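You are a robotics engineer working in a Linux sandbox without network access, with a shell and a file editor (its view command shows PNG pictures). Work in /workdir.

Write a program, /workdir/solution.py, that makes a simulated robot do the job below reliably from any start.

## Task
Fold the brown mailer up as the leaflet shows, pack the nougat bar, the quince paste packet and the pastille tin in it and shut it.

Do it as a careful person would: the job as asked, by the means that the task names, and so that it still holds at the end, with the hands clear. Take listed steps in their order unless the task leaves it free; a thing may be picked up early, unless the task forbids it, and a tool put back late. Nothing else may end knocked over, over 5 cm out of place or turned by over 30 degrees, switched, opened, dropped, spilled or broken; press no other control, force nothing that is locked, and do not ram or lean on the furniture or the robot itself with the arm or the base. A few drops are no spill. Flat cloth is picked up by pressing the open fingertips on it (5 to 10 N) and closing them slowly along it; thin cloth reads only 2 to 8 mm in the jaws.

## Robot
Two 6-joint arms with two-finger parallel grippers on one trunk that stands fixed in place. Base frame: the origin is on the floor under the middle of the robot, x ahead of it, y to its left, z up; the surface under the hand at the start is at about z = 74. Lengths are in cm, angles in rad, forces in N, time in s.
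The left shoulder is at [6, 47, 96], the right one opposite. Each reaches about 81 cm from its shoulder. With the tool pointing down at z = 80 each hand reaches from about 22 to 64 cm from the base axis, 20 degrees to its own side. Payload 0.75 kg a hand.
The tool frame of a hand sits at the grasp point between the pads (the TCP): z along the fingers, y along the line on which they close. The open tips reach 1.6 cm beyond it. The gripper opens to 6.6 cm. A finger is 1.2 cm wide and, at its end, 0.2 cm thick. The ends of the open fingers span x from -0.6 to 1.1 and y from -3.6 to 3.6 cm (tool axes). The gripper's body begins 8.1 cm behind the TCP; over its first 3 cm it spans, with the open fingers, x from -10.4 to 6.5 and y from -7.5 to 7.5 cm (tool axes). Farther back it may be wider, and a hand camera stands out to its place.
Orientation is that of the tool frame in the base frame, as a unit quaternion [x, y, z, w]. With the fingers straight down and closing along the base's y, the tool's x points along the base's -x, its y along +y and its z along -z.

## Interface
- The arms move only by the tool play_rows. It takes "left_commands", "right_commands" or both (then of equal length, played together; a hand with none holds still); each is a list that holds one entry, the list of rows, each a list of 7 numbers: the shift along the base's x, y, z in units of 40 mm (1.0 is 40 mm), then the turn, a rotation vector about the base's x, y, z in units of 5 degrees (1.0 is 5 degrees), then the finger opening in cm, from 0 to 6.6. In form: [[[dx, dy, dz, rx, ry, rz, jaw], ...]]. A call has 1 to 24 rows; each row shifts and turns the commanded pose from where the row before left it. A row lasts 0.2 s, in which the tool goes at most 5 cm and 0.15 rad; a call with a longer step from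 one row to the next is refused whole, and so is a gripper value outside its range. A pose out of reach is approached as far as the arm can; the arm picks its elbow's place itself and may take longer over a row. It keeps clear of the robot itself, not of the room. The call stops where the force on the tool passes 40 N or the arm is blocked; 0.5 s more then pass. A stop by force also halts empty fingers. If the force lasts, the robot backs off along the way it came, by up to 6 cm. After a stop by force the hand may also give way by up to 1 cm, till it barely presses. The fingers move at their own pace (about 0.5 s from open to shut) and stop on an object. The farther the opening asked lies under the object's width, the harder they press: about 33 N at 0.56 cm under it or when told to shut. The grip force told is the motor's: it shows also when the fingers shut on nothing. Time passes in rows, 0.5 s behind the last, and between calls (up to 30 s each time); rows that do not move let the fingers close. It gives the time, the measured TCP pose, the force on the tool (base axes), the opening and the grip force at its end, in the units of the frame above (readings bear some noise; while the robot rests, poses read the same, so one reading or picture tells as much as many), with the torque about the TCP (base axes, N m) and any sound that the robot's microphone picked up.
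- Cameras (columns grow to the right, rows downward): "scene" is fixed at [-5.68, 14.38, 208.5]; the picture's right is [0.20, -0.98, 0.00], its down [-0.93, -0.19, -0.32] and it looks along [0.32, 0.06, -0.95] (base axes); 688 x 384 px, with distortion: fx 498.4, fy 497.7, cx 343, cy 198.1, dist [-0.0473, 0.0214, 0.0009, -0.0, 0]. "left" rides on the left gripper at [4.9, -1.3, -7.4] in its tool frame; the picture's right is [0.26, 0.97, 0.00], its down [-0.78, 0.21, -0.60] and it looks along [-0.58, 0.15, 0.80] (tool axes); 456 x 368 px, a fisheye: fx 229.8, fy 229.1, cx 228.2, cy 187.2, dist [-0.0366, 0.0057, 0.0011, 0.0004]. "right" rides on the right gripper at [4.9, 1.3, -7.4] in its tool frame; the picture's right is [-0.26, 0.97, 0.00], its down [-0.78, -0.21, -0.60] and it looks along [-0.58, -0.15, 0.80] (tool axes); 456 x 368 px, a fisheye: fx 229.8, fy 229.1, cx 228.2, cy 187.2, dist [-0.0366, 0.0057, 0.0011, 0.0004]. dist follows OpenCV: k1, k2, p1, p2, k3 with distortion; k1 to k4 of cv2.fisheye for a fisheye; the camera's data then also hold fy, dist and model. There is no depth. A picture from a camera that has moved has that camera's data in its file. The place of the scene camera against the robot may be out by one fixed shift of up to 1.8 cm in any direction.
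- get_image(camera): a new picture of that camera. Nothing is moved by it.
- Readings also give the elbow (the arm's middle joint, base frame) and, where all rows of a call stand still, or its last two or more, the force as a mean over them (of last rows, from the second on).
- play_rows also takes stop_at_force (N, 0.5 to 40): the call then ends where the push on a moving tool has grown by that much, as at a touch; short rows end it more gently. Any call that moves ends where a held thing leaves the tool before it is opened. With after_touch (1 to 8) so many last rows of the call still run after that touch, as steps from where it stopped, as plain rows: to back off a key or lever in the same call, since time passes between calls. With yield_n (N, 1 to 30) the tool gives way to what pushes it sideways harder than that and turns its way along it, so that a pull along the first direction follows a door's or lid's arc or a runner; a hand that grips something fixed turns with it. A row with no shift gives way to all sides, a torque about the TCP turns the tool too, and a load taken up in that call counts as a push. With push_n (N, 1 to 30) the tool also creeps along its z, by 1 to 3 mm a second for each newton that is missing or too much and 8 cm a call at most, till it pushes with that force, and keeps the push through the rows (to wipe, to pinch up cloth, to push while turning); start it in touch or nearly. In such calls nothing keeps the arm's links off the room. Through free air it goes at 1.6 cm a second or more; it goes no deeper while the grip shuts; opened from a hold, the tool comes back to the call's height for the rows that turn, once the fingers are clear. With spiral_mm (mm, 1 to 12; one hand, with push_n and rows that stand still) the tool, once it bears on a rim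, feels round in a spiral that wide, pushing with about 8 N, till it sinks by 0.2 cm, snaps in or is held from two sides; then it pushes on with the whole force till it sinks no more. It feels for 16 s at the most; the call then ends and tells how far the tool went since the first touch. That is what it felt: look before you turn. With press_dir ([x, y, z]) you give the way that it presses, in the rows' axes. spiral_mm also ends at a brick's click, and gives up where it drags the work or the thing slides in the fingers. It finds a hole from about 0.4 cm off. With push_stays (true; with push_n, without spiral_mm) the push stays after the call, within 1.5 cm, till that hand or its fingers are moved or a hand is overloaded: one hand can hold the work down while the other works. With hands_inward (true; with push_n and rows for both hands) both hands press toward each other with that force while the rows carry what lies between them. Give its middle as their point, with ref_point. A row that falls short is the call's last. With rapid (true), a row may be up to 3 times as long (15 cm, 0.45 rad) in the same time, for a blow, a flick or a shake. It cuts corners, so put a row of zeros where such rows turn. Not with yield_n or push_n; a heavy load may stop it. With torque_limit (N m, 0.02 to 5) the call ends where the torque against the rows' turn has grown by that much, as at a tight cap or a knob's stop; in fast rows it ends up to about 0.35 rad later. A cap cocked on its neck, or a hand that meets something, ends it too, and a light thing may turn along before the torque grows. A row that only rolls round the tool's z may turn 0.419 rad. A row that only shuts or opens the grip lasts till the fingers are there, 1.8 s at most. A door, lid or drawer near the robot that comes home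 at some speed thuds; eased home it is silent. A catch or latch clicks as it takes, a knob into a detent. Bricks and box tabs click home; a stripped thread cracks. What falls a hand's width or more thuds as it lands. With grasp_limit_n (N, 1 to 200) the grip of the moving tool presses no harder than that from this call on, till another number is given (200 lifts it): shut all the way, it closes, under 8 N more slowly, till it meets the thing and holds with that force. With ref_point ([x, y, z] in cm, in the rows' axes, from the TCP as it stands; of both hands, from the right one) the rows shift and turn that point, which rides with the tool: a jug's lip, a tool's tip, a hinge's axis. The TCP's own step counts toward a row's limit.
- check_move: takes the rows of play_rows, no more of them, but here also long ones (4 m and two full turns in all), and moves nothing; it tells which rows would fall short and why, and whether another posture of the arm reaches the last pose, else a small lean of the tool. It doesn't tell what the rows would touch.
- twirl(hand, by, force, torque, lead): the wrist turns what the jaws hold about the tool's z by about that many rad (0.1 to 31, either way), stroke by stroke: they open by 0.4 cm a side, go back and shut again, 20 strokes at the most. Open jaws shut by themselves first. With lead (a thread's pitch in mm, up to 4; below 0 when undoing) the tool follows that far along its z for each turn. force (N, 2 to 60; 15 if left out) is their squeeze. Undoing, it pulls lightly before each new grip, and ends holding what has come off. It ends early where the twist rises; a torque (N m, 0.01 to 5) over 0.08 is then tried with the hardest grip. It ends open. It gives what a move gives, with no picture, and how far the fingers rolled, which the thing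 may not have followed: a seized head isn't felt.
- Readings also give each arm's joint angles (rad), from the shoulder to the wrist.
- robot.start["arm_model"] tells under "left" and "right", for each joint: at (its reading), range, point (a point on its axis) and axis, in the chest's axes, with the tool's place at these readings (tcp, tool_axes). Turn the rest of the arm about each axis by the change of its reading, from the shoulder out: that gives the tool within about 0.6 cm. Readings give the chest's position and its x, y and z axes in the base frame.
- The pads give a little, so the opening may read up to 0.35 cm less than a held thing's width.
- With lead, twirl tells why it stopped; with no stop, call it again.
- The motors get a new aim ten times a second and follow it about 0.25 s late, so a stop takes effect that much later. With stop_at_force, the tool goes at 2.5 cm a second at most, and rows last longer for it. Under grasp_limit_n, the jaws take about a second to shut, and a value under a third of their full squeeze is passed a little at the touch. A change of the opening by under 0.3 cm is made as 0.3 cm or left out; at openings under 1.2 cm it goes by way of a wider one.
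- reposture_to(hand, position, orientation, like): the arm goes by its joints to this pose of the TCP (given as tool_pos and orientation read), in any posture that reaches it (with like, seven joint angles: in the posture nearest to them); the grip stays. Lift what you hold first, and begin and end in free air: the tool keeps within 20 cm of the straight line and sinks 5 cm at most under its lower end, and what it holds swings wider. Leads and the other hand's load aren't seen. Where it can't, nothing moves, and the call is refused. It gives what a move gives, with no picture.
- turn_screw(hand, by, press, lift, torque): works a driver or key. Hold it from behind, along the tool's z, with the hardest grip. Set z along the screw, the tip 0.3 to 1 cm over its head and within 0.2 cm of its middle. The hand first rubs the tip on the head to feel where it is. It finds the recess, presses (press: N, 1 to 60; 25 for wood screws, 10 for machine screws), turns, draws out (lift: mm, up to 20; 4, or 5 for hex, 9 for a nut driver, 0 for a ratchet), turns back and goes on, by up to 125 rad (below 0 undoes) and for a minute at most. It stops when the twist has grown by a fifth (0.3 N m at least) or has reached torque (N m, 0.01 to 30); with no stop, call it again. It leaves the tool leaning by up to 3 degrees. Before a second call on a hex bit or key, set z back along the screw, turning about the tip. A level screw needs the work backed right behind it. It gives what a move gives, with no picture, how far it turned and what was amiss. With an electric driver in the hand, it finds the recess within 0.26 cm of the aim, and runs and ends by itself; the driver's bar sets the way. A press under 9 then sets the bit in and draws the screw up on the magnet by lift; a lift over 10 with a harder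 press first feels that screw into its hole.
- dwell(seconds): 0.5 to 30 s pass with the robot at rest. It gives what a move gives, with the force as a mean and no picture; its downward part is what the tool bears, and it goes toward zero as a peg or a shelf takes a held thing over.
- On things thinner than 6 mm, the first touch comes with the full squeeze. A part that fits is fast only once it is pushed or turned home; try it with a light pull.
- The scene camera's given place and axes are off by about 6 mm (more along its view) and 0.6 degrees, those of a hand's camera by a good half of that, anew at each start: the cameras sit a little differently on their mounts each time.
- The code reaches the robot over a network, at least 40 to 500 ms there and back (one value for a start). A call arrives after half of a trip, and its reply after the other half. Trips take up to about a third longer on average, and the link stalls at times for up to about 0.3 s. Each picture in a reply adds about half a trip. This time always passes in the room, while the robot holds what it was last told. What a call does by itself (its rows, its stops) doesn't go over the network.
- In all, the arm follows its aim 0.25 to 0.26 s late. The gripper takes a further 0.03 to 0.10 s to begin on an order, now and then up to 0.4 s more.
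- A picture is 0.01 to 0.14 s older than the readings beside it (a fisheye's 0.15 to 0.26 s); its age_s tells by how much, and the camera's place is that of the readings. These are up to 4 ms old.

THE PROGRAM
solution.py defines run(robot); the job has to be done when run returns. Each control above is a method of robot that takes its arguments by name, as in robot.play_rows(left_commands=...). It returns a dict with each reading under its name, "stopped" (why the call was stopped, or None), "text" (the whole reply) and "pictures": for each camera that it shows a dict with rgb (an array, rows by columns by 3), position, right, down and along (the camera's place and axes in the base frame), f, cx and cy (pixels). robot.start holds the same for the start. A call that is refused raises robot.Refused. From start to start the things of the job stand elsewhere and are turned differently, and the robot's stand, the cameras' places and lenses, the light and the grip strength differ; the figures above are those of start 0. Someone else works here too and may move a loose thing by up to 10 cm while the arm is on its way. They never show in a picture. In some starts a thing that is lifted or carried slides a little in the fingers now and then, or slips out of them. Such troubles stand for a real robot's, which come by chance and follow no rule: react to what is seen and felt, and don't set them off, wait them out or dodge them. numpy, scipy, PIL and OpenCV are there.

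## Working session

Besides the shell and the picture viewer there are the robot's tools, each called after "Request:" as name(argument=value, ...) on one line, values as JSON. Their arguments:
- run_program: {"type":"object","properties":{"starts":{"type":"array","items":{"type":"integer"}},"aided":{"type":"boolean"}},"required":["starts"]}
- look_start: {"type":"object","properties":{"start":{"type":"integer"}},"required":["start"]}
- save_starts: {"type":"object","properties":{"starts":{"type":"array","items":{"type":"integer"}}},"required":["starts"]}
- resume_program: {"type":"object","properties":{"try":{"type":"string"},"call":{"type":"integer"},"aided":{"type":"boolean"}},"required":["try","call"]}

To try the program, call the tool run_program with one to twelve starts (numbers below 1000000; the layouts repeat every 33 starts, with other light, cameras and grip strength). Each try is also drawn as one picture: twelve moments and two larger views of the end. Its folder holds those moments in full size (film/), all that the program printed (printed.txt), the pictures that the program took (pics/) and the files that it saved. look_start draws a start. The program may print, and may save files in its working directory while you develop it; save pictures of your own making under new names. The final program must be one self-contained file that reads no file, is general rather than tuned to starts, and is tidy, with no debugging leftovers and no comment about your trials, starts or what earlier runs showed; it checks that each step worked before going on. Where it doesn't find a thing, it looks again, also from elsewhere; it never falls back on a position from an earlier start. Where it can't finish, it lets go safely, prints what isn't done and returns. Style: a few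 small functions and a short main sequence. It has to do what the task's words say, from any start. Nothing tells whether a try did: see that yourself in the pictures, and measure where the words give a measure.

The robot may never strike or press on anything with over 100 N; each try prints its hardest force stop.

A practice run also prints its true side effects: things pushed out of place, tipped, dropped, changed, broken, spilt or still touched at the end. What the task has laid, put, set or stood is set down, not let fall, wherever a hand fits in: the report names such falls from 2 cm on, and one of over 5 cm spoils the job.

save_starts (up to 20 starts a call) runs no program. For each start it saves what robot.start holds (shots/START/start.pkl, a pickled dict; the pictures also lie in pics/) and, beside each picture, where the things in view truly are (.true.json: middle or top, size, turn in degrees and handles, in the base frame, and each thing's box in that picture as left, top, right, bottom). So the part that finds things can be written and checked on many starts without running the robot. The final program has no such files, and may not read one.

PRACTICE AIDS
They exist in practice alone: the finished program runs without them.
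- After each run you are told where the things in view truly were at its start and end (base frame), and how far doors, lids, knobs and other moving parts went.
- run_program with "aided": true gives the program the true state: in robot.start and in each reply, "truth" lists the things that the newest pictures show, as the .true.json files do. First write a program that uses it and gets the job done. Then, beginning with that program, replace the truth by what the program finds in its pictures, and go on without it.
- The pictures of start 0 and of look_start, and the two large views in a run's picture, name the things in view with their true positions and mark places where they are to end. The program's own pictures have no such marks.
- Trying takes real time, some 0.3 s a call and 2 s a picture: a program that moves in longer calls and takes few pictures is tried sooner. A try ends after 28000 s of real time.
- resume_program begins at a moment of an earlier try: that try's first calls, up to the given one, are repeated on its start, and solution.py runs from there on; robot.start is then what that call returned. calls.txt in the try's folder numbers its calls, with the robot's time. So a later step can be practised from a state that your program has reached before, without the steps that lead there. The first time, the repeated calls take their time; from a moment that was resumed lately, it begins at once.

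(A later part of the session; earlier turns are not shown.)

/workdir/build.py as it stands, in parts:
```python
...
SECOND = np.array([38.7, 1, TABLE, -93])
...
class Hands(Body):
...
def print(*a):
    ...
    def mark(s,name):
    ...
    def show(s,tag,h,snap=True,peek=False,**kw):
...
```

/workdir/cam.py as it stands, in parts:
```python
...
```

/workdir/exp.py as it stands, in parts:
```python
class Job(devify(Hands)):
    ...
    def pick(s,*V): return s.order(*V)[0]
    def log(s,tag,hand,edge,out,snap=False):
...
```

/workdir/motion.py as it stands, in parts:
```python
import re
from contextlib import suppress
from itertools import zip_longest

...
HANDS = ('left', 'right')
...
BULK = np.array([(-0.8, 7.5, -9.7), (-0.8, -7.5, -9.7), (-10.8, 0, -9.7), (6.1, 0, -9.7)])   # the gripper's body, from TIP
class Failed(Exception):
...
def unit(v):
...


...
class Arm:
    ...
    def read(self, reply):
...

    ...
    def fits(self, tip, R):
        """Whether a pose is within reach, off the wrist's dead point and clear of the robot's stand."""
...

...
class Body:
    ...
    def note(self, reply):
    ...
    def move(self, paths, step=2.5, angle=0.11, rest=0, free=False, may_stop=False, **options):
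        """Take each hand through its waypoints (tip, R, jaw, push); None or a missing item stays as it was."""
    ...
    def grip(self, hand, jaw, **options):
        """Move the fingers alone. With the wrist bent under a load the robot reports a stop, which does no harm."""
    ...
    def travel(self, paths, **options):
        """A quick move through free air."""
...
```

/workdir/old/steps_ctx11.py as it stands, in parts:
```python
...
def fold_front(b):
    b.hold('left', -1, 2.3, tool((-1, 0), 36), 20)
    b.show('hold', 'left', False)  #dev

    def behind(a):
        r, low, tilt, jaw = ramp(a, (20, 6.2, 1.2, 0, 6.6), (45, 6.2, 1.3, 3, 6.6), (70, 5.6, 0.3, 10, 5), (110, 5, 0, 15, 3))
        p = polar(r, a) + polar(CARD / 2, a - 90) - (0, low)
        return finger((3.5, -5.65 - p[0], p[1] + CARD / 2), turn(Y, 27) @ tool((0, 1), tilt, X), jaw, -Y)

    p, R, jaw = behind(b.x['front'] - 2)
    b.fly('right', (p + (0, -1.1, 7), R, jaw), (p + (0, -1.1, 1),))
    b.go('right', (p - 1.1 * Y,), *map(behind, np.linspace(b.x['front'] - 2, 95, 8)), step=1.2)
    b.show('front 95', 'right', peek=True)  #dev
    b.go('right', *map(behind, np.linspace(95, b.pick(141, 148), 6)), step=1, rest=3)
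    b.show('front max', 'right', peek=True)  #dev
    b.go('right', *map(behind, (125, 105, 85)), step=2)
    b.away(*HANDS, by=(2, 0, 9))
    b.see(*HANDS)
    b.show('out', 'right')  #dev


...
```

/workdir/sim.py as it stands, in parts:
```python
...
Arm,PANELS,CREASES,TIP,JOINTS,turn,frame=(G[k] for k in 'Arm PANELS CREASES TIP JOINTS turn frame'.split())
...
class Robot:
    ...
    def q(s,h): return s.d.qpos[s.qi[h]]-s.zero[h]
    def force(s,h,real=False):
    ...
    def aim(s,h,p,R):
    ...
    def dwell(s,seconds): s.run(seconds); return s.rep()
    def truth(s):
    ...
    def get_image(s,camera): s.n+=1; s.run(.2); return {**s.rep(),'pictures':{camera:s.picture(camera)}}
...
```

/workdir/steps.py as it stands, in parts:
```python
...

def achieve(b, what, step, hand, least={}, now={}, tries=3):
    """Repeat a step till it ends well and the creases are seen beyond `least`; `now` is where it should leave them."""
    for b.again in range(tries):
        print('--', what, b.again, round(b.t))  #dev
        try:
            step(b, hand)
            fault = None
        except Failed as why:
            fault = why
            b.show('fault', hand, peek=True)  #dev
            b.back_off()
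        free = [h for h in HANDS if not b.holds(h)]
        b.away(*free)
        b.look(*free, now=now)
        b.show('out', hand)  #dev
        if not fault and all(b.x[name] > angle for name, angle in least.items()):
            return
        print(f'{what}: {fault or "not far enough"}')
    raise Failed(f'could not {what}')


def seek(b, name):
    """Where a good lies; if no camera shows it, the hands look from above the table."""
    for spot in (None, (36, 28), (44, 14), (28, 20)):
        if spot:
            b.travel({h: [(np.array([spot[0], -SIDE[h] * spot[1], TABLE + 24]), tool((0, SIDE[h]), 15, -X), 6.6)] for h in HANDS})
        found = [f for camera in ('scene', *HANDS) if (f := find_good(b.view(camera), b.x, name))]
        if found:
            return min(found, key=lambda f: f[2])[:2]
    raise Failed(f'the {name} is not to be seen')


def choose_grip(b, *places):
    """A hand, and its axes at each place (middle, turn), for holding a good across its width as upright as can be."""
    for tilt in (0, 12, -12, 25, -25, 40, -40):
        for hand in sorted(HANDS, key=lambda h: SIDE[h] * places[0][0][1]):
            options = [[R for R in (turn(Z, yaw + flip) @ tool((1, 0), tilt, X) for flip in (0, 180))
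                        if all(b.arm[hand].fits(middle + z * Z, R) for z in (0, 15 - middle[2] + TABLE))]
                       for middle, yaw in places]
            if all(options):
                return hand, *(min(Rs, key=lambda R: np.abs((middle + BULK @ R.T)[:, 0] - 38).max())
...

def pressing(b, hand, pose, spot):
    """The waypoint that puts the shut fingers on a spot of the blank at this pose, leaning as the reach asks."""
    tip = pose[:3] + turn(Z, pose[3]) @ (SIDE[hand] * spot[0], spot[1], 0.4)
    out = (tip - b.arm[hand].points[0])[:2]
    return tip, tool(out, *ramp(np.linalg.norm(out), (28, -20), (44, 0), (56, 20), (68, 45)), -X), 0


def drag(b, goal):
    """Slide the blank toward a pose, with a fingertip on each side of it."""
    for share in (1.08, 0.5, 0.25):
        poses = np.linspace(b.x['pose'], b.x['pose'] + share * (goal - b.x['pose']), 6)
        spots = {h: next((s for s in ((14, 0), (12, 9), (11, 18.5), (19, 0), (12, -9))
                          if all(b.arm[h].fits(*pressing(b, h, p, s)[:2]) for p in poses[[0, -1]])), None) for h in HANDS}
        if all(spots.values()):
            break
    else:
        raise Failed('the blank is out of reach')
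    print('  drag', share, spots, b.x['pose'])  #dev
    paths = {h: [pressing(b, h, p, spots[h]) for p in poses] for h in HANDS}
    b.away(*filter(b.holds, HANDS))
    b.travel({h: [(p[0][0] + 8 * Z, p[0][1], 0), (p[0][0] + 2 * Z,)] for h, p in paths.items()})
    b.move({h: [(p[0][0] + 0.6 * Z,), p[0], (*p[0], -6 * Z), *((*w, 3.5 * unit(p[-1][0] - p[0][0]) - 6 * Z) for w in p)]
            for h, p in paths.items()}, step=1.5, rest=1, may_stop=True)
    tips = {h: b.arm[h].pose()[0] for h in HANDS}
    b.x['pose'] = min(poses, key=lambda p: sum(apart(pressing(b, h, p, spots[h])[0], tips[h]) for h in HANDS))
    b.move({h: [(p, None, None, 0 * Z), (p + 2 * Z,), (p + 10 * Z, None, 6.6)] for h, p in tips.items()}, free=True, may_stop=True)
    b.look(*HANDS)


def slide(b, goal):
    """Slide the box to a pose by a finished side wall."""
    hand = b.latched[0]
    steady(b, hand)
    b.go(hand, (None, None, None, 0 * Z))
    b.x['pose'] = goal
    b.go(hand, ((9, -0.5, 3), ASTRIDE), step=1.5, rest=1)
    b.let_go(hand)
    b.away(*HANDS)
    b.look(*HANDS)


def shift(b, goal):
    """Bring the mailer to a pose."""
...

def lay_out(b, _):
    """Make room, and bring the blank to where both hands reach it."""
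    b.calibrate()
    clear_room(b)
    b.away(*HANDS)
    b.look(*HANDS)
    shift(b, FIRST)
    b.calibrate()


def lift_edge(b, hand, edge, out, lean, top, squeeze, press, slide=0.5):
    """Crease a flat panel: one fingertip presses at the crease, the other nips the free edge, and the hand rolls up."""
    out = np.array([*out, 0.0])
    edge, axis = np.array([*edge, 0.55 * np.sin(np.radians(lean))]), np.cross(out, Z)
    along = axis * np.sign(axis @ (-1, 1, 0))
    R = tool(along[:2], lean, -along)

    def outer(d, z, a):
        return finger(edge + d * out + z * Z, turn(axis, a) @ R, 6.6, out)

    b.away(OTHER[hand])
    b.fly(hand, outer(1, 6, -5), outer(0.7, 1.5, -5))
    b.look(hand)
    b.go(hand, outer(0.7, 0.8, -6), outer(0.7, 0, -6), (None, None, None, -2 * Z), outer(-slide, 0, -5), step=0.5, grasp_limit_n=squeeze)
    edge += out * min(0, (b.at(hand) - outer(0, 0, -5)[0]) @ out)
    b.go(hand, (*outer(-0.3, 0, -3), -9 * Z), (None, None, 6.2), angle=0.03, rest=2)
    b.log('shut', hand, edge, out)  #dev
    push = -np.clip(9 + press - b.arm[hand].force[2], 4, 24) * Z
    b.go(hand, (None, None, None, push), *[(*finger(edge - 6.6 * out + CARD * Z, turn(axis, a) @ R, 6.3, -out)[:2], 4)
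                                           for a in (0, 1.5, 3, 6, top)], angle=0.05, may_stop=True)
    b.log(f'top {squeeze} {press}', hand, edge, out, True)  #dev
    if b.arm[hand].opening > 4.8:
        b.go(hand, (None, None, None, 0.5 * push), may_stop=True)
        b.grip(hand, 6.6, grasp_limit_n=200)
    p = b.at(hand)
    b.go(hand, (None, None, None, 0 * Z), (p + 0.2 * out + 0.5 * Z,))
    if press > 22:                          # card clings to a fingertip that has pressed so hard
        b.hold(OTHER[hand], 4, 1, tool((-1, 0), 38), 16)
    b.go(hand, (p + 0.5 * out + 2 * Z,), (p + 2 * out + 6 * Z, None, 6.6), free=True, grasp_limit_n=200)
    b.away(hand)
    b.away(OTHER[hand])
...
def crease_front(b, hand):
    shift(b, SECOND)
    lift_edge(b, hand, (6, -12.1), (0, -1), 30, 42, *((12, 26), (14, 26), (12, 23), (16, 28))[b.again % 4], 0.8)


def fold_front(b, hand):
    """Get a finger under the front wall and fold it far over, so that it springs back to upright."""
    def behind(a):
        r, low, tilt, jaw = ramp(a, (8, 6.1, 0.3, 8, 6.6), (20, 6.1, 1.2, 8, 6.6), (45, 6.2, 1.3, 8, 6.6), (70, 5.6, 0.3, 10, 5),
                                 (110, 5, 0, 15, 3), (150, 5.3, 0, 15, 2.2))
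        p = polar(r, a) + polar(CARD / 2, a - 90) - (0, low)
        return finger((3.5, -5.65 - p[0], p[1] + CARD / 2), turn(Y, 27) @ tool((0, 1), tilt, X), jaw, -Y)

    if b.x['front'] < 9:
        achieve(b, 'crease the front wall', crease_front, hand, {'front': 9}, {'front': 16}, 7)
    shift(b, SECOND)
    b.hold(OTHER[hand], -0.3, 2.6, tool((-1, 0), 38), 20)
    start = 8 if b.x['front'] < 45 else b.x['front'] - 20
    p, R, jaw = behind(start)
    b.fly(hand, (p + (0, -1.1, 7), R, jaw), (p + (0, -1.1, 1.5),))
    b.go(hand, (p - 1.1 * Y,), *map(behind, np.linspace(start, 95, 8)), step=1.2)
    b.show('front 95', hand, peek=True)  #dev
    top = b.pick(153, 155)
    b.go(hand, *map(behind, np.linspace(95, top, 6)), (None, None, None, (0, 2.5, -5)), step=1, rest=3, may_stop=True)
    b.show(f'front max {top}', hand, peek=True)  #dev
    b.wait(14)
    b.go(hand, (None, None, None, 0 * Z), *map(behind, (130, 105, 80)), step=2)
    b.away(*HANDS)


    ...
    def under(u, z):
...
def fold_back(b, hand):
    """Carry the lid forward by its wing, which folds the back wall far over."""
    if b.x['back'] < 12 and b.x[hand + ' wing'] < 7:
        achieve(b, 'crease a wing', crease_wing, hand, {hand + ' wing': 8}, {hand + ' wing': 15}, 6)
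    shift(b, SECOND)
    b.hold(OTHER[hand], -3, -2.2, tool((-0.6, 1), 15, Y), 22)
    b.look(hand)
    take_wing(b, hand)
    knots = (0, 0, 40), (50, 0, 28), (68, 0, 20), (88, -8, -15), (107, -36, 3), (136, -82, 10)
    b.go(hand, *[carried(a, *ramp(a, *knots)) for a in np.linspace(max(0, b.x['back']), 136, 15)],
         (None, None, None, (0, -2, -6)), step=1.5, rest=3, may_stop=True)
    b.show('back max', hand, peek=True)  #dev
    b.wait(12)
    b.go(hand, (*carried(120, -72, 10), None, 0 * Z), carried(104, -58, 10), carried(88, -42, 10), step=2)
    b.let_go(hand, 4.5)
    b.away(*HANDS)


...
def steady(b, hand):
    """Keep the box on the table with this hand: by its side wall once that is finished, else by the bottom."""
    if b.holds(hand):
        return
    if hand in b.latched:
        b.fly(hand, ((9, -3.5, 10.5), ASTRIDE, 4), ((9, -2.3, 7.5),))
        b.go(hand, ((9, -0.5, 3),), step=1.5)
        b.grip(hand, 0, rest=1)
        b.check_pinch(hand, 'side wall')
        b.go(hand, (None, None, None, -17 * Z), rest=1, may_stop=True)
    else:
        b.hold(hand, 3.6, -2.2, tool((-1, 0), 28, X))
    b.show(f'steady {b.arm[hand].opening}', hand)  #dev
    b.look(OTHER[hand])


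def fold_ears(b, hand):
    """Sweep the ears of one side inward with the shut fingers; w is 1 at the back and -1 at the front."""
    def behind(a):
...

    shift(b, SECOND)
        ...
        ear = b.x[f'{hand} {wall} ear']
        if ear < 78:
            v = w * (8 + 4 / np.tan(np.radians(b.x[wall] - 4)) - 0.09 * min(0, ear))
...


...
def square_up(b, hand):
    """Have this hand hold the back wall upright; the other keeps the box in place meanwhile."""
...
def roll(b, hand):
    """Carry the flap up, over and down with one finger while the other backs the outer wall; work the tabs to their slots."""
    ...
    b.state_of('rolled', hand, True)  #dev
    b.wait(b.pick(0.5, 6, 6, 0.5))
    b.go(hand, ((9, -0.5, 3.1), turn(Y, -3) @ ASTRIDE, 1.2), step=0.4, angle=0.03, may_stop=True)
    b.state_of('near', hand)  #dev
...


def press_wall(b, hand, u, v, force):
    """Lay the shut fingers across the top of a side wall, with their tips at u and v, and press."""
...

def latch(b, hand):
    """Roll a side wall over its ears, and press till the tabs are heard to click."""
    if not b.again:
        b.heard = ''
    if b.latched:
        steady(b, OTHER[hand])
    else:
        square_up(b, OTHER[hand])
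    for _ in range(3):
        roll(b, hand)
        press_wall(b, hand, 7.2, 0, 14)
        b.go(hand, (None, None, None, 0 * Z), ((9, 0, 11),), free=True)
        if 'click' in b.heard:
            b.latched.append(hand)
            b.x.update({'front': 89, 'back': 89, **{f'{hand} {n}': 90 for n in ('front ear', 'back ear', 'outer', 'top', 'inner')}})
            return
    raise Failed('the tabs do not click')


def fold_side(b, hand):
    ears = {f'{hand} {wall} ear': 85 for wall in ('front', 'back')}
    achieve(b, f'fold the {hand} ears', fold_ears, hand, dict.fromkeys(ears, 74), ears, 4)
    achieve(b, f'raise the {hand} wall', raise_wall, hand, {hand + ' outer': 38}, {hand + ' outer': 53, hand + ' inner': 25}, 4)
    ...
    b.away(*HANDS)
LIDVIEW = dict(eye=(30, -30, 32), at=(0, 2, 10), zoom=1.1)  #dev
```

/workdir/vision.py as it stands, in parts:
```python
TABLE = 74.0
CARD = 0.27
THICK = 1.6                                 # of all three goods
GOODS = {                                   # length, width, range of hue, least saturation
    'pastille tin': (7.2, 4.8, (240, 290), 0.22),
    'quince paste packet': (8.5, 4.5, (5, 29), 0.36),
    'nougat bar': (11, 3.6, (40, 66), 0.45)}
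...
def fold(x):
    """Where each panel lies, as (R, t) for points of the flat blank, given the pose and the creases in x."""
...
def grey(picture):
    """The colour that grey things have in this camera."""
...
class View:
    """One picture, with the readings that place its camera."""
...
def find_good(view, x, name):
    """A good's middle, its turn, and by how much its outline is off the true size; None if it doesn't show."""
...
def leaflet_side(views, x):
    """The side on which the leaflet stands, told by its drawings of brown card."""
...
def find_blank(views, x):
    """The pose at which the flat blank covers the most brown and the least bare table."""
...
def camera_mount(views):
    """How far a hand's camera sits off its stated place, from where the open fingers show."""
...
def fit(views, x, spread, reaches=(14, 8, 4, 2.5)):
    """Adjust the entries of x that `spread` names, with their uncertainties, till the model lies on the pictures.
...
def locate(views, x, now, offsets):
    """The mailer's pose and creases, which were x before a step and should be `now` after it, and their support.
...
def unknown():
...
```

```bash
cd /workdir; cat > hands.py <<'E'
SIDE = {'left': -1, 'right': 1}
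OTHER = {'left': 'right', 'right': 'left'}
WATCH = np.array([18.5, -1, 15])            # where a hand waits, in the mailer's frame


def pose(x, y, yaw):
    return np.array([x, y, TABLE, yaw])


NEAR = pose(33.5, -0.5, -90)                # poses of the mailer at which both hands reach what they work on
FAR = pose(38.7, 1, -93)


def tool(lean, tilt, eye=-Y):
    """Tool axes: the fingers lean `tilt` degrees off the vertical toward `lean`, the camera is on the side `eye`."""
    z = unit([*lean, 0]) * np.sin(np.radians(tilt)) - Z * np.cos(np.radians(tilt))
    return frame(z, np.cross(z, eye))


def polar(r, deg):
    return r * np.array([np.cos(np.radians(deg)), np.sin(np.radians(deg))])


def apart(p, q):
    return np.hypot(p[0] - q[0], p[1] - q[1])


def finger(point, R, jaw, side):
    """The waypoint that puts the tip of the finger toward `side` on a point."""
    return np.asarray(point, float) - R[:, 1] * np.sign(R[:, 1] @ side) * jaw / 2, R, jaw


def placed(hand, path, at):
    """Waypoints in the base frame for a mailer at this pose. They are given for the right hand, and mirrored for the left."""
    B, out = turn(Z, at[3]) * [SIDE[hand], 1, 1], []
    for p, R, jaw, push in (tuple(w) + (None,) * (4 - len(w)) for w in path):
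        out.append((None if p is None else at[:3] + B @ p,
                    None if R is None else B @ R * [1, SIDE[hand], 1], jaw, None if push is None else B @ push))
    return out


class Hands(Body):
    """Moves and looks in the mailer's frame."""

    def __init__(self, robot):
        super().__init__(robot)
        self.x = unknown()                  # the mailer's pose and creases, and the offsets of joints and cameras
        self.tint = {camera: grey(picture) for camera, picture in robot.start['pictures'].items()}
        self.site = None                    # how the table is laid out
        self.latched = []                   # the sides whose walls are finished
        self.again = 0                      # how often the step in hand has been tried before

    def axes(self, hand):
        return turn(Z, self.x['pose'][3]) * [SIDE[hand], 1, 1]

    def at(self, hand):
        return (self.arm[hand].pose()[0] - self.x['pose'][:3]) @ self.axes(hand)

    def go(self, hand, *path, **how):
        self.move({hand: placed(hand, path, self.x['pose'])}, **how)

    def fly(self, hand, *path):
        self.travel({hand: placed(hand, path, self.x['pose'])})

    def wait(self, seconds):
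        self.note(self.robot.dwell(seconds=seconds))

    def view(self, camera):
        reply = self.robot.get_image(camera=camera)
        self.heard += reply['text']
        return View(camera, reply['pictures'][camera], self.arm.get(camera), self.tint[camera])

    def look(self, *hands, now={}, offsets=(0,)):
        """Find the mailer again, from above and with these hands' cameras."""
        x, support = locate([self.view(camera) for camera in ('scene', *hands)], self.x, now, offsets)
        if support < 200:
            raise Failed('the mailer is not where it should be')
        self.x = x

    def survey(self, now={}):
        """Take the free hands off the work and look at it; if it is not there, search from higher up."""
        free = [h for h in HANDS if not self.holds(h)]
        try:
            self.away(*free)
            self.look(*free, now=now)
        except Failed:
            self.back_off()
            self.hover(36, 26)
            self.look(*HANDS, now=now, offsets=[(x, y, 0, yaw) for x in (-9, 0, 9) for y in (-12, 0, 12) for yaw in (-30, 0, 30)])
            self.away(*HANDS)
            self.look(*HANDS, now=now)

    def calibrate(self):
        """Find the flat blank, and from pictures of it the offsets of the joints and the cameras."""
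        views = []
        for point, R in (((13, -3, 12), tool((-1, 0), 5)), ((17, 6, 7), tool((-1, 0), 40)),
                         ((14, 0, 10), tool((-1, 0.5), 15, X))):
            self.travel({h: placed(h, [(point + 2 * self.again * unit((1, 1, 1)), R, 6.6)], pose(31.5, -0.3, -98)) for h in HANDS})
            views += [self.view(h) for h in HANDS]
        x, above = dict(self.x), self.view('scene')
        for hand in HANDS:
            x[hand + ' mount'] = camera_mount([v for v in views if v.name == hand])
        x['pose'] = find_blank(views + [above], x)
        x, support = fit(views, x, {'pose': [2, 2, 0.001, 4], 'left joints': 0.03, 'right joints': 0.03}, (30, 20, 12, 6, 3, 2.5))
        print('  calibrate', support)  #dev
        if support < 500:
            raise Failed('the blank is not to be seen')
        for hand, arm in self.arm.items():
            arm.zero = x[hand + ' joints']
            arm.aim = arm.pose() + arm.aim[2:]
        self.x, _ = fit([above], x, {'scene': [1.3, 1.3, 1.3, 0.01, 0.01, 0.01]}, (16, 10, 6, 3, 2.5))
        return [above] + views

    def hold(self, hand, u, v, R, force):
        """Press the card on the table with the shut fingers, and keep it so."""
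        self.fly(hand, ((u, v, 10), R, 0), ((u, v, 3),))
        self.go(hand, ((u, v, 0.4),), (None, None, None, -force * Z), step=1.2)

    def holds(self, hand):
        return self.arm[hand].aim[3].any()

    def check_pinch(self, hand, what, least=0.1):
        if not least < self.arm[hand].opening < 1.6:
            raise Failed(f'the {hand} hand has not got the {what}')

    def let_go(self, hand, jaw=4):
        """Open a pinch and draw the fingers off along themselves."""
        self.go(hand, (None, None, None, 0 * Z), may_stop=True)
        self.grip(hand, jaw, grasp_limit_n=200, rest=1)
        tip, R = self.arm[hand].aim[:2]
        self.move({hand: [(tip - 8 * R[:, 2],)]}, free=True)

    def back_off(self):
        """Free both hands from whatever they were at."""
        for hand, arm in self.arm.items():
            with suppress(Failed):
                if arm.opening < 6 or self.at(hand)[2] < 12:
                    self.let_go(hand, min(6.6, arm.opening + 2.5 * (arm.opening > 0.1)))

    def away(self, *hands):
        """Lift hands off the work, and take them to their own sides, from where their cameras see the mailer."""
        lifts = {}
        for hand in hands:
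            tip, out = self.arm[hand].aim[0], self.axes(hand)[:, 0]
            if tip[2] < TABLE + 13 or self.holds(hand):
                lifts[hand] = [(None, None, None, 0 * Z), (tip + 0.3 * out + 1.5 * Z,), (tip + 2 * out + max(2, TABLE + 14 - tip[2]) * Z,)]
        with suppress(Failed):
            if lifts:
                self.move(lifts, free=True)
        within = np.clip(self.x['pose'], pose(30, -9, -105), pose(42, 16, -75))
        paths = {h: placed(h, [(WATCH, tool((-1, 0), 22), 6.6)], within) for h in hands}
        if paths := {h: path for h, path in paths.items() if np.linalg.norm(self.arm[h].aim[0] - path[0][0]) > 2}:
            self.travel(paths)

    def hover(self, x, y, hands=HANDS):
        """Take hands high up to their own sides, where they are in nobody's way and see much of the table."""
        self.travel({h: [(np.array([x, -SIDE[h] * y, TABLE + 24]), tool((0, SIDE[h]), 12, X), 6.6)] for h in hands})
E
sed -n 1,57p sim.py | cut -c1-260; sed -n 156,182p sim.py | cut -c1-260
```

```text
"""My own MuJoCo stand-in for the robot and the mailer (guessed physics), to debug paths before a real try."""
import os; os.environ['OPENBLAS_NUM_THREADS']='1'; os.environ['OMP_NUM_THREADS']='1'
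import pickle,sys,copy,time,numpy as np,mujoco,cv2
from scipy.spatial.transform import Rotation as Rot
from cam import truth
G={}; exec(open('/workdir/motion.py').read(),G); exec(open('/workdir/vision.py').read(),G)
Arm,PANELS,CREASES,TIP,JOINTS,turn,frame=(G[k] for k in 'Arm PANELS CREASES TIP JOINTS turn frame'.split())
KP=np.array([350,265,227,60,60,30.]); FR=KP*G['SLACK']; HANDS=('left','right')
GOODS={'nougat bar':(.06,'.75 .62 .12'),'quince paste packet':(.05,'.9 .4 .16'),'pastille tin':(.05,'.36 .24 .6')}
PAR=dict(soft=.7,my=0.55,fric=.1,rho=0.045,top=178,mu=0.45,muf=1.0,neg=-120,roll=100)
f=lambda a,s=1:' '.join(f'{v*s:.6g}' for v in np.ravel(a))
quat=lambda R:f(np.roll(Rot.from_matrix(R).as_quat(),1))
def xml(start,T,par):
    A='';B='';ACT='';EQ=''
    for sg in(-1,1):
        A+=f'<mesh name="fin{sg}" vertex="{f([(x,sg*y,z) for z,xs,ys in((1.6,(-.15,.95),(0,.15)),(-3.4,(-1.8,1.9),(.4,2.5)),(-5,(-2.3,2.9),(.5,2.9)),(-8.1,(-3.2,2.5),(.8,3.6))) for x in xs for y in ys],.01)}"/>'
    for h in HANDS:
        a=Arm(start,h); s=''; tcp=a.tip0-a.R0@TIP; prev=np.zeros(3); col='contype="2" conaffinity="1" rgba=".2 .2 .21 1" mass="0" margin="0"'
        for j in range(6):
            s+=f'<body pos="{f(a.points[j]-prev,.01)}" gravcomp="1"><inertial pos="0 0 0" mass=".4" diaginertia=".002 .002 .002"/><joint name="{h}{j}" axis="{f(a.axes[j])}" ref="{a.q0[j]}" armature="{KP[j]*6e-4}" damping="{KP[j]*.1}" frictionloss="{FR[j]}" sol
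            if j in(1,3,4): s+=f'<geom name="{h} link{j}" type="capsule" size=".03" fromto="{f(a.points[j-(j==3)]-prev,.01)} {f(a.points[j+1]-prev,.01)}" {col}/>'
            ACT+=f'<position name="{h}{j}" joint="{h}{j}" kp="{KP[j]}"/>'
        s+=f'<body name="{h}" pos="{f(tcp-prev,.01)}" quat="{quat(a.R0)}" gravcomp="1"><geom name="{h} rail" type="box" size=".024 .076 .016" pos="-.008 0 -.096" {col}/><geom name="{h} motor" type="box" size=".028 .03 .03" pos="0 0 -.125" {col}/><geom name="{h
        for sg in(-1,1):
            s+=f'<body gravcomp="1"><inertial pos="0 0 0" mass=".05" diaginertia="1e-4 1e-4 1e-4"/><joint name="{h}f{sg}" type="slide" axis="0 {sg} 0" armature=".5" damping="150" range="-.001 .034"/><geom name="{h} finger{sg}" type="mesh" mesh="fin{sg}" {col} 
        EQ+=f'<joint joint1="{h}f1" joint2="{h}f-1" solref=".003 1" solimp=".99 .999 .001"/>'; ACT+=f'<position name="{h}f" joint="{h}f1" kp="23000" forcerange="-66 66"/>'
        B+=s+'</body>'*7
    def panel(n,origin):
        nonlocal A
        p,o=PANELS[n]; here=np.array([*o[0],.135]) if p else np.zeros(3); area=cv2.contourArea(o.astype(np.float32)); L=np.linalg.norm(o[1]-o[0]); MY=par['my']*L/100; K=MY/.26
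        attr=f'name="{n}" mass="{area*par["rho"]/1000}" rgba=".68 .56 .39 1" friction="{par["mu"]}" contype="1" conaffinity="1"'
        if len(o)==4 and 'inner' not in n or n=='tuck': g=f'<geom type="box" pos="{f(np.r_[(o.max(0)+o.min(0))/2,.135]-here,.01)}" size="{f(np.r_[(o.max(0)-o.min(0))/2,.135],.01)}" {attr} {"group=%r"%"3" if n=="tuck" else ""}/>'
        else: g=f'<geom type="mesh" mesh="{n}" {attr}/>'
        A+=f'<mesh name="{n}" vertex="{f([np.r_[q,w]-here for q in o for w in(0,.27)],.01)}"/>'
        if n=='tuck': g+='<geom type="mesh" mesh="tuck" contype="0" conaffinity="0" mass="0" rgba=".68 .56 .39 1"/>'
        kids=''.join(panel(c,here) for c in PANELS if PANELS[c][0]==n)
        if not p: return g+kids
        hi=par['roll'] if n.endswith((' top',' inner')) else par['top']
        return f'<body name="{n}" pos="{f(here-origin,.01)}"><joint name="{n}" axis="{f([*(o[1]-o[0]),0])}" stiffness="{K}" damping="{MY*.12}" armature="1e-5" frictionloss="{MY*par["fric"]}" solreffriction=".004 1" solimpfriction=".9999 .9999 .001" range="{f(n
    m=T['brown mailer']; B+=f'<body name="base" pos="{f([*m["centre"][:2],74],.01)}" quat="{quat(turn([0,0,1],m["yaw"]))}"><freejoint name="base"/>{panel("base",None)}</body>'
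    for s,sg in(('left',-1),('right',1)): EQ+=f'<connect name="{s} tab" site1="{s} a" site2="{s} b" active="false" solref=".02 1"/>'; B=B.replace(f'<joint name="{s} inner"',f'<site name="{s} a" pos="{sg*.0642} {-sg*.054} 0"/><joint name="{s} inner"').replace('
    for n,(ms,c) in GOODS.items():
        t=T[n]; B+=f'<body name="{n}" pos="{f(t["centre"],.01)}" quat="{quat(turn([0,0,1],t["yaw"]))}"><freejoint name="{n}"/><geom name="{n}" type="box" size="{f(t["size"],.005)}" mass="{ms}" rgba="{c} 1" friction=".5" contype="1" conaffinity="1"/></body>'
    return f'''<mujoco><compiler angle="radian"/><option timestep=".001" integrator="implicitfast" cone="elliptic" impratio="10"/><default><geom solref=".003 1" solimp=".98 .999 .001" friction=".3"/></default><asset>{A}</asset><worldbody>
    <geom name="table" type="plane" size="2 2 .1" pos="0 0 .74" rgba=".58 .58 .6 1" contype="1" conaffinity="1"/><geom name="platform" type="box" size=".2 .6 .03" pos="-.04 0 .803" rgba=".18 .18 .19 1" contype="0" conaffinity="0"/>{B}</worldbody><equality>{EQ}
RAYS={}
def rays(c):
    key=(c['model'],c['f'],c['cx'])
    if key not in RAYS:
        H,W=c['rgb'].shape[:2]; u,v=np.meshgrid(np.arange(W),np.arange(H)); K=np.array([[c['f'],0,c['cx']],[0,c['fy'],c['cy']],[0,0,1]])
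        if c['model']=='fisheye':
            a,b=(u-c['cx'])/c['f'],(v-c['cy'])/c['fy']; r=np.hypot(a,b)+1e-9; t=r.copy(); k=c['dist']
            for _ in range(8): t=r/np.polyval([k[3],k[2],k[1],k[0],1],t*t)
            RAYS[key]=np.dstack([a/r*np.sin(t),b/r*np.sin(t),np.cos(t)]),r<1.0
        else:
            p=cv2.undistortPoints(np.dstack([u,v]).reshape(-1,1,2).astype(float),K,np.array(c['dist'])).reshape(H,W,2); RAYS[key]=np.dstack([p,0*u+1]),u>=0
    return RAYS[key]
    def truth(s):
        d=s.d; out=[]
        for n,name in [('base','brown mailer')]+[(n,n) for n in GOODS]:
            b=d.body(n); R=b.xmat.reshape(3,3); out.append(dict(name=name,centre=[round(float(v),1) for v in b.xpos*100+R[:,2]*.135*(n=='base')],yaw=np.degrees(np.arctan2(R[1,0],R[0,0])),tilt=np.degrees(np.arccos(min(1,R[2,2])))))
        for n in CREASES:
            name={'front':'front wall','back':'back wall','tuck':'tuck flap'}.get(n,n).replace('outer','outer wall').replace(' top',' wall top').replace('inner','inner wall').replace('wing','lid wing')
            out.append(dict(name='brown mailer '+name,now=float(np.degrees(d.joint(n).qpos[0]))))
        return out
    def rep(s,stopped=None,text=''):
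        r=dict(time_s=round(s.d.time,1),text=text,stopped=stopped,truth=s.truth(),pictures={})
        for h,a in s.arm.items():
            p,R,_=a.fk(s.q(h)); q=np.zeros(7); q[JOINTS]=s.q(h); o=s.d.joint(f'{h}f1').qpos[0]*200
            r.update({h+'_tool_pos':p-R@TIP,h+'_orientation':Rot.from_matrix(R).as_quat(),h+'_joint angles':q.round(3),h+'_opening':round(max(0,o),2),h+'_force':s.force(h),h+'_grasp_force':min(33,max(0,(o-s.jaw[h])*59))})
        return r
    def render(s,eye,D,groups=(1,1,1,0,0,0)):
        H,W=D.shape[:2]; n=H*W; g=np.zeros(n,np.int32); dist=np.zeros(n); nm=np.zeros(3*n)
        mujoco.mj_multiRay(s.m,s.d,np.array(eye)/100,np.ascontiguousarray(D).ravel(),np.array(groups,np.uint8),True,-1,g,dist,nm,n,5.)
        nm=nm.reshape(n,3); L=np.array([.35,-.45,.82]); shade=.62+.2*nm[:,2]+.28*np.maximum(nm@L,0)
        return (np.where(g[:,None]<0,.7,s.m.geom_rgba[g,:3]*shade[:,None])*255).reshape(H,W,3)
    def picture(s,name):
        c=dict(s.st['pictures'][name]); D,ok=rays(c)
        if name=='scene': eye=np.array(c['position'])+s.scene[:3]; A=Rot.from_rotvec(s.scene[3:]).as_matrix()@np.array([c[k] for k in('right','down','along')]).T
        else:
            p,R,_=s.arm[name].fk(s.q(name)); c['position']=p-R@TIP+R@s.cam[name][0]; c['right'],c['down'],c['along']=(R@s.cam[name][1]).T
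            b=s.d.body(name); R=b.xmat.reshape(3,3); eye=b.xpos*100+R@(s.cam[name][0]+s.mount[name]+[0,0,.0]); A=R@s.cam[name][1]
        c['rgb']=(s.render(eye,D@A.T)*ok[...,None]+s.rng.normal(size=D.shape)*2).clip(0,255).astype(np.uint8); return c
    def get_image(s,camera): s.n+=1; s.run(.2); return {**s.rep(),'pictures':{camera:s.picture(camera)}}
```

```bash
cd /workdir; python - <<'E'
def sub(f,a,b):
    s=open(f).read(); assert s.count(a)==1,(f,a,s.count(a)); open(f,'w').write(s.replace(a,b))
def between(f,a,b,new):
    s=open(f).read(); i=s.index(a); j=s.index(b,i) if b else len(s); open(f,'w').write(s[:i]+new+s[j:])
between('hands.py','    def calibrate','    def hold(','''    def calibrate(self):
        """Find the flat blank, and from pictures of it the offsets of the joints and the cameras; gives the pictures."""
        for higher in (0, 3, 6):
            x, views = dict(self.x), []
            for point, R in (((13, -3, 12), tool((-1, 0), 5)), ((17, 6, 7), tool((-1, 0), 40)),
                             ((14, 0, 10), tool((-1, 0.5), 15, X))):
                self.travel({h: placed(h, [(np.add(point, higher), R, 6.6)], pose(31.5, -0.3, -98)) for h in HANDS})
                views += [self.view(h) for h in HANDS]
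            above = self.view('scene')
            for hand in HANDS:
                x[hand + ' mount'] = camera_mount([v for v in views if v.name == hand])
            x['pose'] = find_blank([above, *views], x)
            x, support = fit(views, x, {'pose': [2, 2, 0.001, 4], 'left joints': 0.03, 'right joints': 0.03},
                             (30, 20, 12, 6, 3, 2.5))
            print('  calibrate', support)  #dev
            if support > 500:
                break
        else:
            raise Failed('the blank is not to be seen')
        for hand, arm in self.arm.items():
            arm.zero = x[hand + ' joints']
            arm.aim = arm.pose() + arm.aim[2:]
        self.x, _ = fit([above], x, {'scene': [1.3, 1.3, 1.3, 0.01, 0.01, 0.01]}, (16, 10, 6, 3, 2.5))
        return [above, *views]

''')
between('hands.py','    def hover',None,'''    def hover(self, x, y, hands=HANDS, eye=-X):
        """Take hands high up to their own sides, where they are in nobody's way and see much of the table."""
        self.travel({h: [(np.array([x, -SIDE[h] * y, TABLE + 24]), tool((0, SIDE[h]), 12, eye), 6.6)] for h in hands})
''')
sub('hands.py','''NEAR = pose(33.5, -0.5, -90)                # poses of the mailer at which both hands reach what they work on
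FAR = pose(38.7, 1, -93)
''','''NEAR = pose(33.5, -0.5, -90)                # poses of the mailer at which both hands reach what they work on
FAR = pose(38.7, 1, -93)

# What depends on the side of the leaflet: the hand that has room at a wing; the mailer's poses for creasing the left
# flap, creasing that wing and folding the back; the most that y - x is on the table; and places out of the blank's way.
Site = namedtuple('Site', 'lead flap wing back edge parking')
SITES = {
    'left': Site('right', pose(31.5, -0.3, -98), pose(31.5, -0.3, -98), FAR, np.inf,
                 ((48.5, -23), (42, 42), (31, 42), (42, 53), (31, 53))),
    'right': Site('left', pose(30, -2.5, -122), pose(31.5, 0.3, -82), pose(38.7, -1, -87), -23.5,
                  ((42, -46), (32, -53), (44, -55), (30, -40)))}
''')
sub('motion.py','import re\n','import re\nfrom collections import namedtuple\n')
f='steps.py'
between(f,'def achieve','def pressing(','''def achieve(b, what, step, hand, least={}, now={}, tries=3):
    """Repeat a step till it ends well and the creases are found beyond `least`; `now` is where it should leave them."""
    for b.again in range(tries):
        print('--', what, b.again, round(b.t))  #dev
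        try:
            step(b, hand)
            fault = None
        except Failed as why:
            fault = why
            b.show('fault', hand, peek=True)  #dev
            b.back_off()
        b.survey(now)
        b.show('out', hand)  #dev
        if not fault and all(b.x[name] > angle for name, angle in least.items()):
            return
        print(f'{what}: {fault or "not far enough"}')
    raise Failed(f'could not {what}')


def glimpse(b, name):
    """A good as the camera that shows it best finds it, or None."""
    found = [find_good(b.view(camera), b.x, name) for camera in ('scene', *HANDS)]
    return min(filter(None, found), key=lambda f: f[2], default=None)


def seek(b, name):
    """A good's middle and turn; if no camera shows it, the hands look from above the table."""
    for spot in (None, (36, 28), (44, 14), (28, 20), (30, 46)):
        if spot:
            b.hover(*spot)
        if found := glimpse(b, name):
            return found[:2]
    raise Failed(f'the {name} is not to be seen')


def choose_grip(b, *places):
    """A hand, and its axes at each place (middle, turn), for holding a good across its width as upright as can be."""
    for tilt in (0, 12, -12, 25, -25, 40, -40):
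        for hand in sorted(HANDS, key=lambda h: SIDE[h] * places[0][0][1]):
            options = [[R for R in (turn(Z, yaw + flip) @ tool((1, 0), tilt, X) for flip in (0, 180))
                        if all(b.arm[hand].fits(np.r_[middle[:2], z], R) for z in (max(middle[2], TABLE + 0.4), TABLE + 15))]
                       for middle, yaw in places]
            if all(options):
                return hand, *(min(Rs, key=lambda R: np.abs((middle + BULK @ R.T)[:, 0] - 38).max())
                               for Rs, (middle, _) in zip(options, places))
    return None


def pick_up(b, name, middle, turned, goal, yaw):
    """Close in on a good and grip it; gives the hand, and its axes for the goal."""
    for leeway in (1, 1, 1.5, 2.5):
        middle = np.r_[middle[:2], TABLE + 0.45]
        if not (grip := choose_grip(b, (middle, turned), (goal, yaw))):
            break
        hand, R, S = grip
        b.hover(34, 36, [OTHER[hand]], X)
        b.travel({hand: [(middle + 14.5 * Z, R, 6.6), (middle + 8 * Z,)]})
        seen = find_good(b.view(hand), b.x, name)
        print('  good', name, hand, middle[:2], round(turned), seen and (seen[0][:2], round(seen[1]), round(float(seen[2]), 1)), b.truth.get(name, {}).get('centre'), b.truth.get(name, {}).get('yaw'))  #dev
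        if seen and seen[2] < leeway and apart(seen[0], middle) < 3 and abs(off := (seen[1] - turned + 90) % 180 - 90) < 12:
            middle[:2] = seen[0][:2]
            b.move({hand: [(middle + 4 * Z, turn(Z, off) @ R), (middle,)]}, step=1.5, rest=1, stop_at_force=25)
            b.grip(hand, 0, grasp_limit_n=7, rest=4)
            b.show(f'gripped {b.arm[hand].opening}', hand)  #dev
            b.move({hand: [(middle + 2 * Z,), (middle + 9.5 * Z,), (np.minimum(middle + 9.5 * Z, (48, 99, 99)),)]}, free=True)
            return hand, S
        b.move({hand: [(middle + 14.5 * Z,)]}, free=True)
        middle, turned = seen[:2] if seen else seek(b, name)
    raise Failed(f'the {name} could not be taken where it lies')


def set_down(b, name, goal, hand, R):
    """Bring a good to a goal, low and, once the box stands, from the side; tells whether the fingers kept it."""
    arm, goal, above = b.arm[hand], goal + 0.55 * Z, np.r_[goal[:2], TABLE + 10]
    if arm.opening > 1:
        b.travel({hand: [(above - 21 * SIDE[hand] * Y * bool(b.latched), R, 0)]})
    if arm.opening > 1:
        b.move({hand: [(above,)]}, rest=1, free=True)
    if held := arm.opening > 1:
        b.move({hand: [(goal + 2.5 * Z,), (goal,)]}, step=1.5, rest=1, may_stop=True)
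    b.grip(hand, GOODS[name][1] + 0.9, grasp_limit_n=200, rest=1)
    b.show(f'set {held} {b.truth.get(name, {}).get("centre")} {goal}', hand)  #dev
    b.move({hand: [(np.r_[arm.aim[0][:2], TABLE + 15],)]}, free=True)
    return held


def rake(b, name, middle, turned):
    """Move a good that no grip reaches into the middle of the nearer arm's range, with the fingertips behind it."""
    hand = min(HANDS, key=lambda h: apart(middle, b.arm[h].points[0]))
    way = (b.arm[hand].points[0] - middle) * (1, 1, 0)
    way, pull = (unit(way), np.linalg.norm(way) - 55) if np.linalg.norm(way) > 58 else (X, 10)
    tip = np.r_[middle[:2], TABLE + 0.4] - way * (np.abs(way @ turn(Z, turned)[:, :2]) @ GOODS[name][:2] / 2 + 2.2)
    for R in (tool(-way[:2], tilt, way) for tilt in (30, 40, 48, 55)):
        if all(b.arm[hand].fits(p, R) for p in (tip, tip + 6 * Z, tip + pull * way + 10 * Z)):
            b.hover(34, 36, [OTHER[hand]], X)
            b.travel({hand: [(tip + pull * way + 10 * Z, R, 3), (tip + 6 * Z,)]})
            b.move({hand: [(tip,), (tip + pull * way,)]}, step=1.2, rest=1, stop_at_force=25, may_stop=True)
            b.show(f'raked {b.truth.get(name, {}).get("centre")}', hand, peek=True)  #dev
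            return b.move({hand: [(b.arm[hand].aim[0] + 12 * Z,)]}, free=True)
    raise Failed(f'the {name} is out of reach')


def carry(b, name, goal, yaw):
    """Take a good to a goal, by way of the middle if no one hand reaches both; fetch it again if it gets lost."""
    relay = np.array([41, 0, TABLE + CARD])
    for _ in range(9):
        middle, turned = seek(b, name)
        if apart(middle, goal) < (5 if b.latched else 2.5):
            return
        stop = next((p for p in [goal] + [relay] * (not b.latched) if choose_grip(b, (middle, turned), (p, yaw))), None)
        try:
            if stop is None:
                rake(b, name, middle, turned)
            elif not set_down(b, name, stop, *pick_up(b, name, middle, turned, stop, yaw)):
                print(f'the {name} is not in the fingers')
            elif stop is goal and not ((seen := glimpse(b, name)) and seen[2] < 1 and apart(seen[0], goal) > 9):
                return
        except Failed as why:
            print(why)
            b.back_off()
    raise Failed(f'could not carry the {name}')


def clear_room(b):
    """Move the goods that lie where the blank is to go to free places, the nearest one first."""
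    places = {name: seek(b, name)[0] for name in GOODS}
    for name in sorted(GOODS, key=lambda n: places[n][0]):
        if abs(places[name][1]) < 29:
            spot = min(b.site.parking, key=lambda s: apart(s, places[name]) + 100 * sum(apart(s, p) < 9 for n, p in places.items() if n != name))
            places[name] = np.array([*spot, TABLE])
            carry(b, name, places[name], 0)


''')
between(f,'def drag','    print(\'  drag\'','''def drag(b, goal):
    """Slide the blank toward a pose, with a fingertip on a flat panel on each side of it."""
    def serves(hand, panel, spot, at):
        tip, R, _ = pressing(b, hand, at, spot)
        return fold(b.x)[f'{hand} {panel}'][0][2, 2] > 0.99 and tip[1] - tip[0] < b.site.edge and b.arm[hand].fits(tip, R)

    for share in (1.08, 0.75, 0.5, 0.25):
        poses = np.linspace(b.x['pose'], b.x['pose'] + share * (goal - b.x['pose']), 6)
        spots = {h: next((spot for panel, *spot in SPOTS if all(serves(h, panel, spot, p) for p in poses[[0, -1]])), None)
                 for h in HANDS}
        if all(spots.values()):
            break
    else:
        raise Failed('the blank is out of reach')
''')
sub(f,'''def pressing(b, hand, pose, spot):
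    """The waypoint that puts the shut fingers on a spot of the blank at this pose, leaning as the reach asks."""
    tip = pose[:3] + turn(Z, pose[3]) @''','''SPOTS = ('outer', 14, 0), ('outer', 11, 0), ('back ear', 12, 9), ('wing', 11, 18.5), ('inner', 19, 0), ('front ear', 12, -9)


def pressing(b, hand, at, spot):
    """The waypoint that puts the shut fingers on a spot of the blank at this pose, leaning as the reach asks."""
    tip = at[:3] + turn(Z, at[3]) @''')
sub(f,'''    b.let_go(hand)
    b.away(*HANDS)
    b.look(*HANDS)


def shift''','''    b.let_go(hand)
    b.survey()


def shift''')
between(f,'def lay_out','def fold_front','''def lay_out(b, _):
    """Make room, and bring the blank to where both hands reach it."""
    clear_room(b)
    b.survey()
    shift(b, b.site.flap)
    b.calibrate()


def lift_edge(b, hand, panel, edge, out, lean, top, squeeze, press, slide=0.5):
    """Crease a flat panel: one fingertip presses at the crease, the other nips the free edge, and the hand rolls up.

    The jaws stay wide only with the panel between them; it then keeps about 0.4 of the roll."""
    arm, out = b.arm[hand], np.array([*out, 0.0])
    edge, axis = np.array([*edge, 0.55 * np.sin(np.radians(lean))]), np.cross(out, Z)
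    along = axis * np.sign(axis @ (-1, 1, 0))
    R = tool(along[:2], lean, -along)

    def outer(d, z, a):
        return finger(edge + d * out + z * Z, turn(axis, a) @ R, 6.6, out)

    def rolled(a):
        eased = np.interp(a, (6, top), (1, min(1, 20 / press)))
        return *finger(edge - 6.6 * out + CARD * Z, turn(axis, a) @ R, 6.3, -out)[:2], 4, eased * push

    b.away(OTHER[hand])
    b.fly(hand, outer(1, 6, -5), outer(0.7, 1.5, -5))
    b.look(hand)
    b.go(hand, outer(0.7, 0.8, -6), outer(0.7, 0, -6), (None, None, None, -2 * Z), outer(-slide, 0, -5), step=0.5, grasp_limit_n=squeeze)
    edge += out * min(0, (b.at(hand) - outer(0, 0, -5)[0]) @ out)
    b.go(hand, (*outer(-0.3, 0, -3), -9 * Z), (None, None, 6.2), angle=0.03, rest=2)
    b.log('shut', hand, edge, out)  #dev
    push = -np.clip(9 + press - arm.force[2], 4, 24) * Z
    b.go(hand, (None, None, None, push), *map(rolled, (0, 1.5, 3, 6, top)), angle=0.05, may_stop=True)
    b.log(f'top {squeeze} {press}', hand, edge, out, True)  #dev
    b.x[panel] = 0.41 * np.degrees(np.arcsin(abs(arm.pose()[1][2, 1]))) * (arm.opening > 4.8)
    if b.x[panel]:
        b.go(hand, (None, None, None, 0.5 * push), may_stop=True)
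        b.grip(hand, 6.6, grasp_limit_n=200)
    p = b.at(hand)
    b.go(hand, (None, None, None, 0 * Z), (p + 0.2 * out + 0.5 * Z,), may_stop=True)
    if press > 22:                          # card clings to a fingertip that has pressed so hard
        b.hold(OTHER[hand], 4, 1, tool((-1, 0), 38), 16)
    b.go(hand, (p + 0.5 * out + 2 * Z,), (p + 2 * out + 6 * Z, None, 6.6), free=True, grasp_limit_n=200)
    b.away(hand)
    b.away(OTHER[hand])


def crease_flap(b, hand):
    shift(b, b.site.flap if hand == 'left' else FAR)
    lift_edge(b, hand, hand + ' inner', (22.92, 0), (1, 0), 8, 44, *((5, 20), (6, 21), (4, 18))[b.again % 3])


def crease_wing(b, hand):
    shift(b, b.site.wing)
    lift_edge(b, hand, hand + ' wing', (13.9, 18.3), (1, 0), 36, 36, *((4, 18), (6, 21), (5, 18))[b.again % 3])


def crease_front(b, hand):
    shift(b, FAR)
    lift_edge(b, hand, 'front', (6, -12.1), (0, -1), 30, 42, *((12, 26), (14, 26), (12, 23), (16, 28))[b.again % 4], 0.8)


''')
sub(f,'''    if b.x['front'] < 9:
        achieve(b, 'crease the front wall', crease_front, hand, {'front': 9}, {'front': 16}, 7)
    shift(b, SECOND)''','''    if b.x['front'] < 30:
        achieve(b, 'crease the front wall', crease_front, hand, {'front': 10}, tries=8)
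    shift(b, FAR)''')
sub(f,'''    top = b.pick(153, 155)
    b.go(hand, *map(behind, np.linspace(95, top, 6)),''','''    b.go(hand, *map(behind, np.linspace(95, 153, 6)),''')
sub(f,"f'front max {top}'","'front max'")
sub(f,'''    if b.x['back'] < 12 and b.x[hand + ' wing'] < 7:
        achieve(b, 'crease a wing', crease_wing, hand, {hand + ' wing': 8}, {hand + ' wing': 15}, 6)
    shift(b, SECOND)''','''    if b.again and b.x['back'] < 12:
        achieve(b, 'crease a wing', crease_wing, hand, {hand + ' wing': 9}, tries=6)
    shift(b, b.site.back)''')
sub(f,"b.hold(hand, 3.6, -2.2, tool((-1, 0), 28, X))","b.hold(hand, 2.2, -2.2, tool((-1, 0), 28, X), 22)")
sub(f,'''    shift(b, SECOND)
    steady''','''    shift(b, FAR)
    steady''')
sub(f,"if ear < 78:","if ear <= 66:")
sub(f,'''    b.away(*HANDS)
    b.look(*HANDS)
    hold_front''','''    b.away(*HANDS)
    b.survey()
    hold_front''')
sub(f,"    b.wait(b.pick(0.5, 6, 6, 0.5))\n","    b.wait(0.5)\n")
between(f,'def latch','WING = ','''def latch(b, hand):
    """Roll a side wall over its ears, and press till the tabs are heard to click."""
    if b.latched:
        steady(b, OTHER[hand])
    elif not (b.again and b.holds(OTHER[hand])):
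        square_up(b, OTHER[hand])
    for _ in range(3):
        roll(b, hand)
        press_wall(b, hand, 7.2, 0, 14)
        b.go(hand, (None, None, None, 0 * Z), ((9, 0, 11),), free=True)
        if 'click' in b.heard:
            return


def draw_near(b, hand):
    """Slide the finished tray to where the hands reach round its lid."""
    if b.holds(hand):
        slide(b, NEAR)
    shift(b, NEAR)


''')
s=open(f).read()
s=s.replace("LIDVIEW = dict(eye=(30, -30, 32), at=(0, 2, 10), zoom=1.1)  #dev",'''

def prepare(b):
    """Find the blank, bring it into reach and crease the edges that fingers have to get under."""
    views = b.calibrate()
    b.site = SITES[leaflet_side(views, b.x)]
    achieve(b, 'lay the blank out', lay_out, 'right')
    b.mark('sides')  #dev
    achieve(b, 'crease the left flap', crease_flap, 'left', {'left inner': 11}, tries=6)
    achieve(b, 'crease a wing', crease_wing, b.site.lead, {b.site.lead + ' wing': 9}, tries=6)
    achieve(b, 'crease the right flap', crease_flap, 'right', {'right inner': 11}, tries=6)


def front_wall(b):
    achieve(b, 'fold the front wall', fold_front, 'right', {'front': 77},
            {'front': 87, 'left front ear': -14, 'right front ear': -14}, 4)


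def back_wall(b):
    achieve(b, 'fold the back wall', fold_back, b.site.lead, {'back': 60},
            {'front': 81, 'back': 72, 'lid': -44, b.site.lead + ' wing': 5}, 4)


def side_wall(b, hand):
    ears = {f'{hand} {wall} ear': 87 for wall in ('front', 'back')}
    seated = {**ears, 'front': 89, 'back': 89, hand + ' outer': 90, hand + ' top': 93, hand + ' inner': 86}
    achieve(b, f'fold the {hand} ears', fold_ears, hand, dict.fromkeys(ears, 66), ears, 6)
    achieve(b, f'raise the {hand} wall', raise_wall, hand, {hand + ' outer': 35}, {hand + ' outer': 50, hand + ' inner': 25}, 4)
    b.heard = ''
    achieve(b, f'latch the {hand} wall', latch, hand, {hand + ' outer': 80}, seated, 4)
    b.x.update(seated)
    b.latched.append(hand)
    if len(b.latched) == 1:
        b.let_go(OTHER[hand])
        b.survey()


def pack(b):
    """Stack the goods in the middle of the tray, where the fingers have room."""
    achieve(b, 'draw the tray near', draw_near, 'right')
    for layer, name in enumerate(('nougat bar', 'quince paste packet', 'pastille tin')):
        carry(b, name, b.x['pose'][:3] + b.axes('right') @ (0, 0.2, CARD + layer * THICK), b.x['pose'][3])
        b.survey()
    b.show('packed', 'left')  #dev


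def lid_flaps(b):
    achieve(b, 'fold the flaps of the lid', fold_flaps, 'left', {'tuck': 35, 'left wing': 75, 'right wing': 75},
            {'lid': 12, 'tuck': 55, 'left wing': 103, 'right wing': 103})


def shut(b):
    achieve(b, 'shut the lid', tuck_in, 'left', {'lid': 82}, {'lid': 90, 'tuck': 88}, 5)


STAGES = {
    'creasing the blank': prepare,
    'the front wall': front_wall,
    'the back wall': back_wall,
    'the right wall': lambda b: side_wall(b, 'right'),
    'the left wall': lambda b: side_wall(b, 'left'),
    'packing': pack,
    'the flaps of the lid': lid_flaps,
    'shutting the lid': shut}


def run(robot):
    b = Hands(robot)
    for k, stage in enumerate(STAGES.values()):
        try:
            stage(b)
        except (Failed, robot.Refused) as why:
            b.back_off()
            print(f'{why}. Not done: {", ".join(list(STAGES)[k:])}.')
            return
    print('The mailer is folded, packed and shut.')
LIDVIEW = dict(eye=(30, -30, 32), at=(0, 2, 10), zoom=1.1)  #dev''')
open(f,'w').write(s)
E
grep -n "SECOND\|THIRD\|FIRST\|b.pick\|b.aim\|aside\|b.placed" steps.py hands.py
```

```text
(no output)
```

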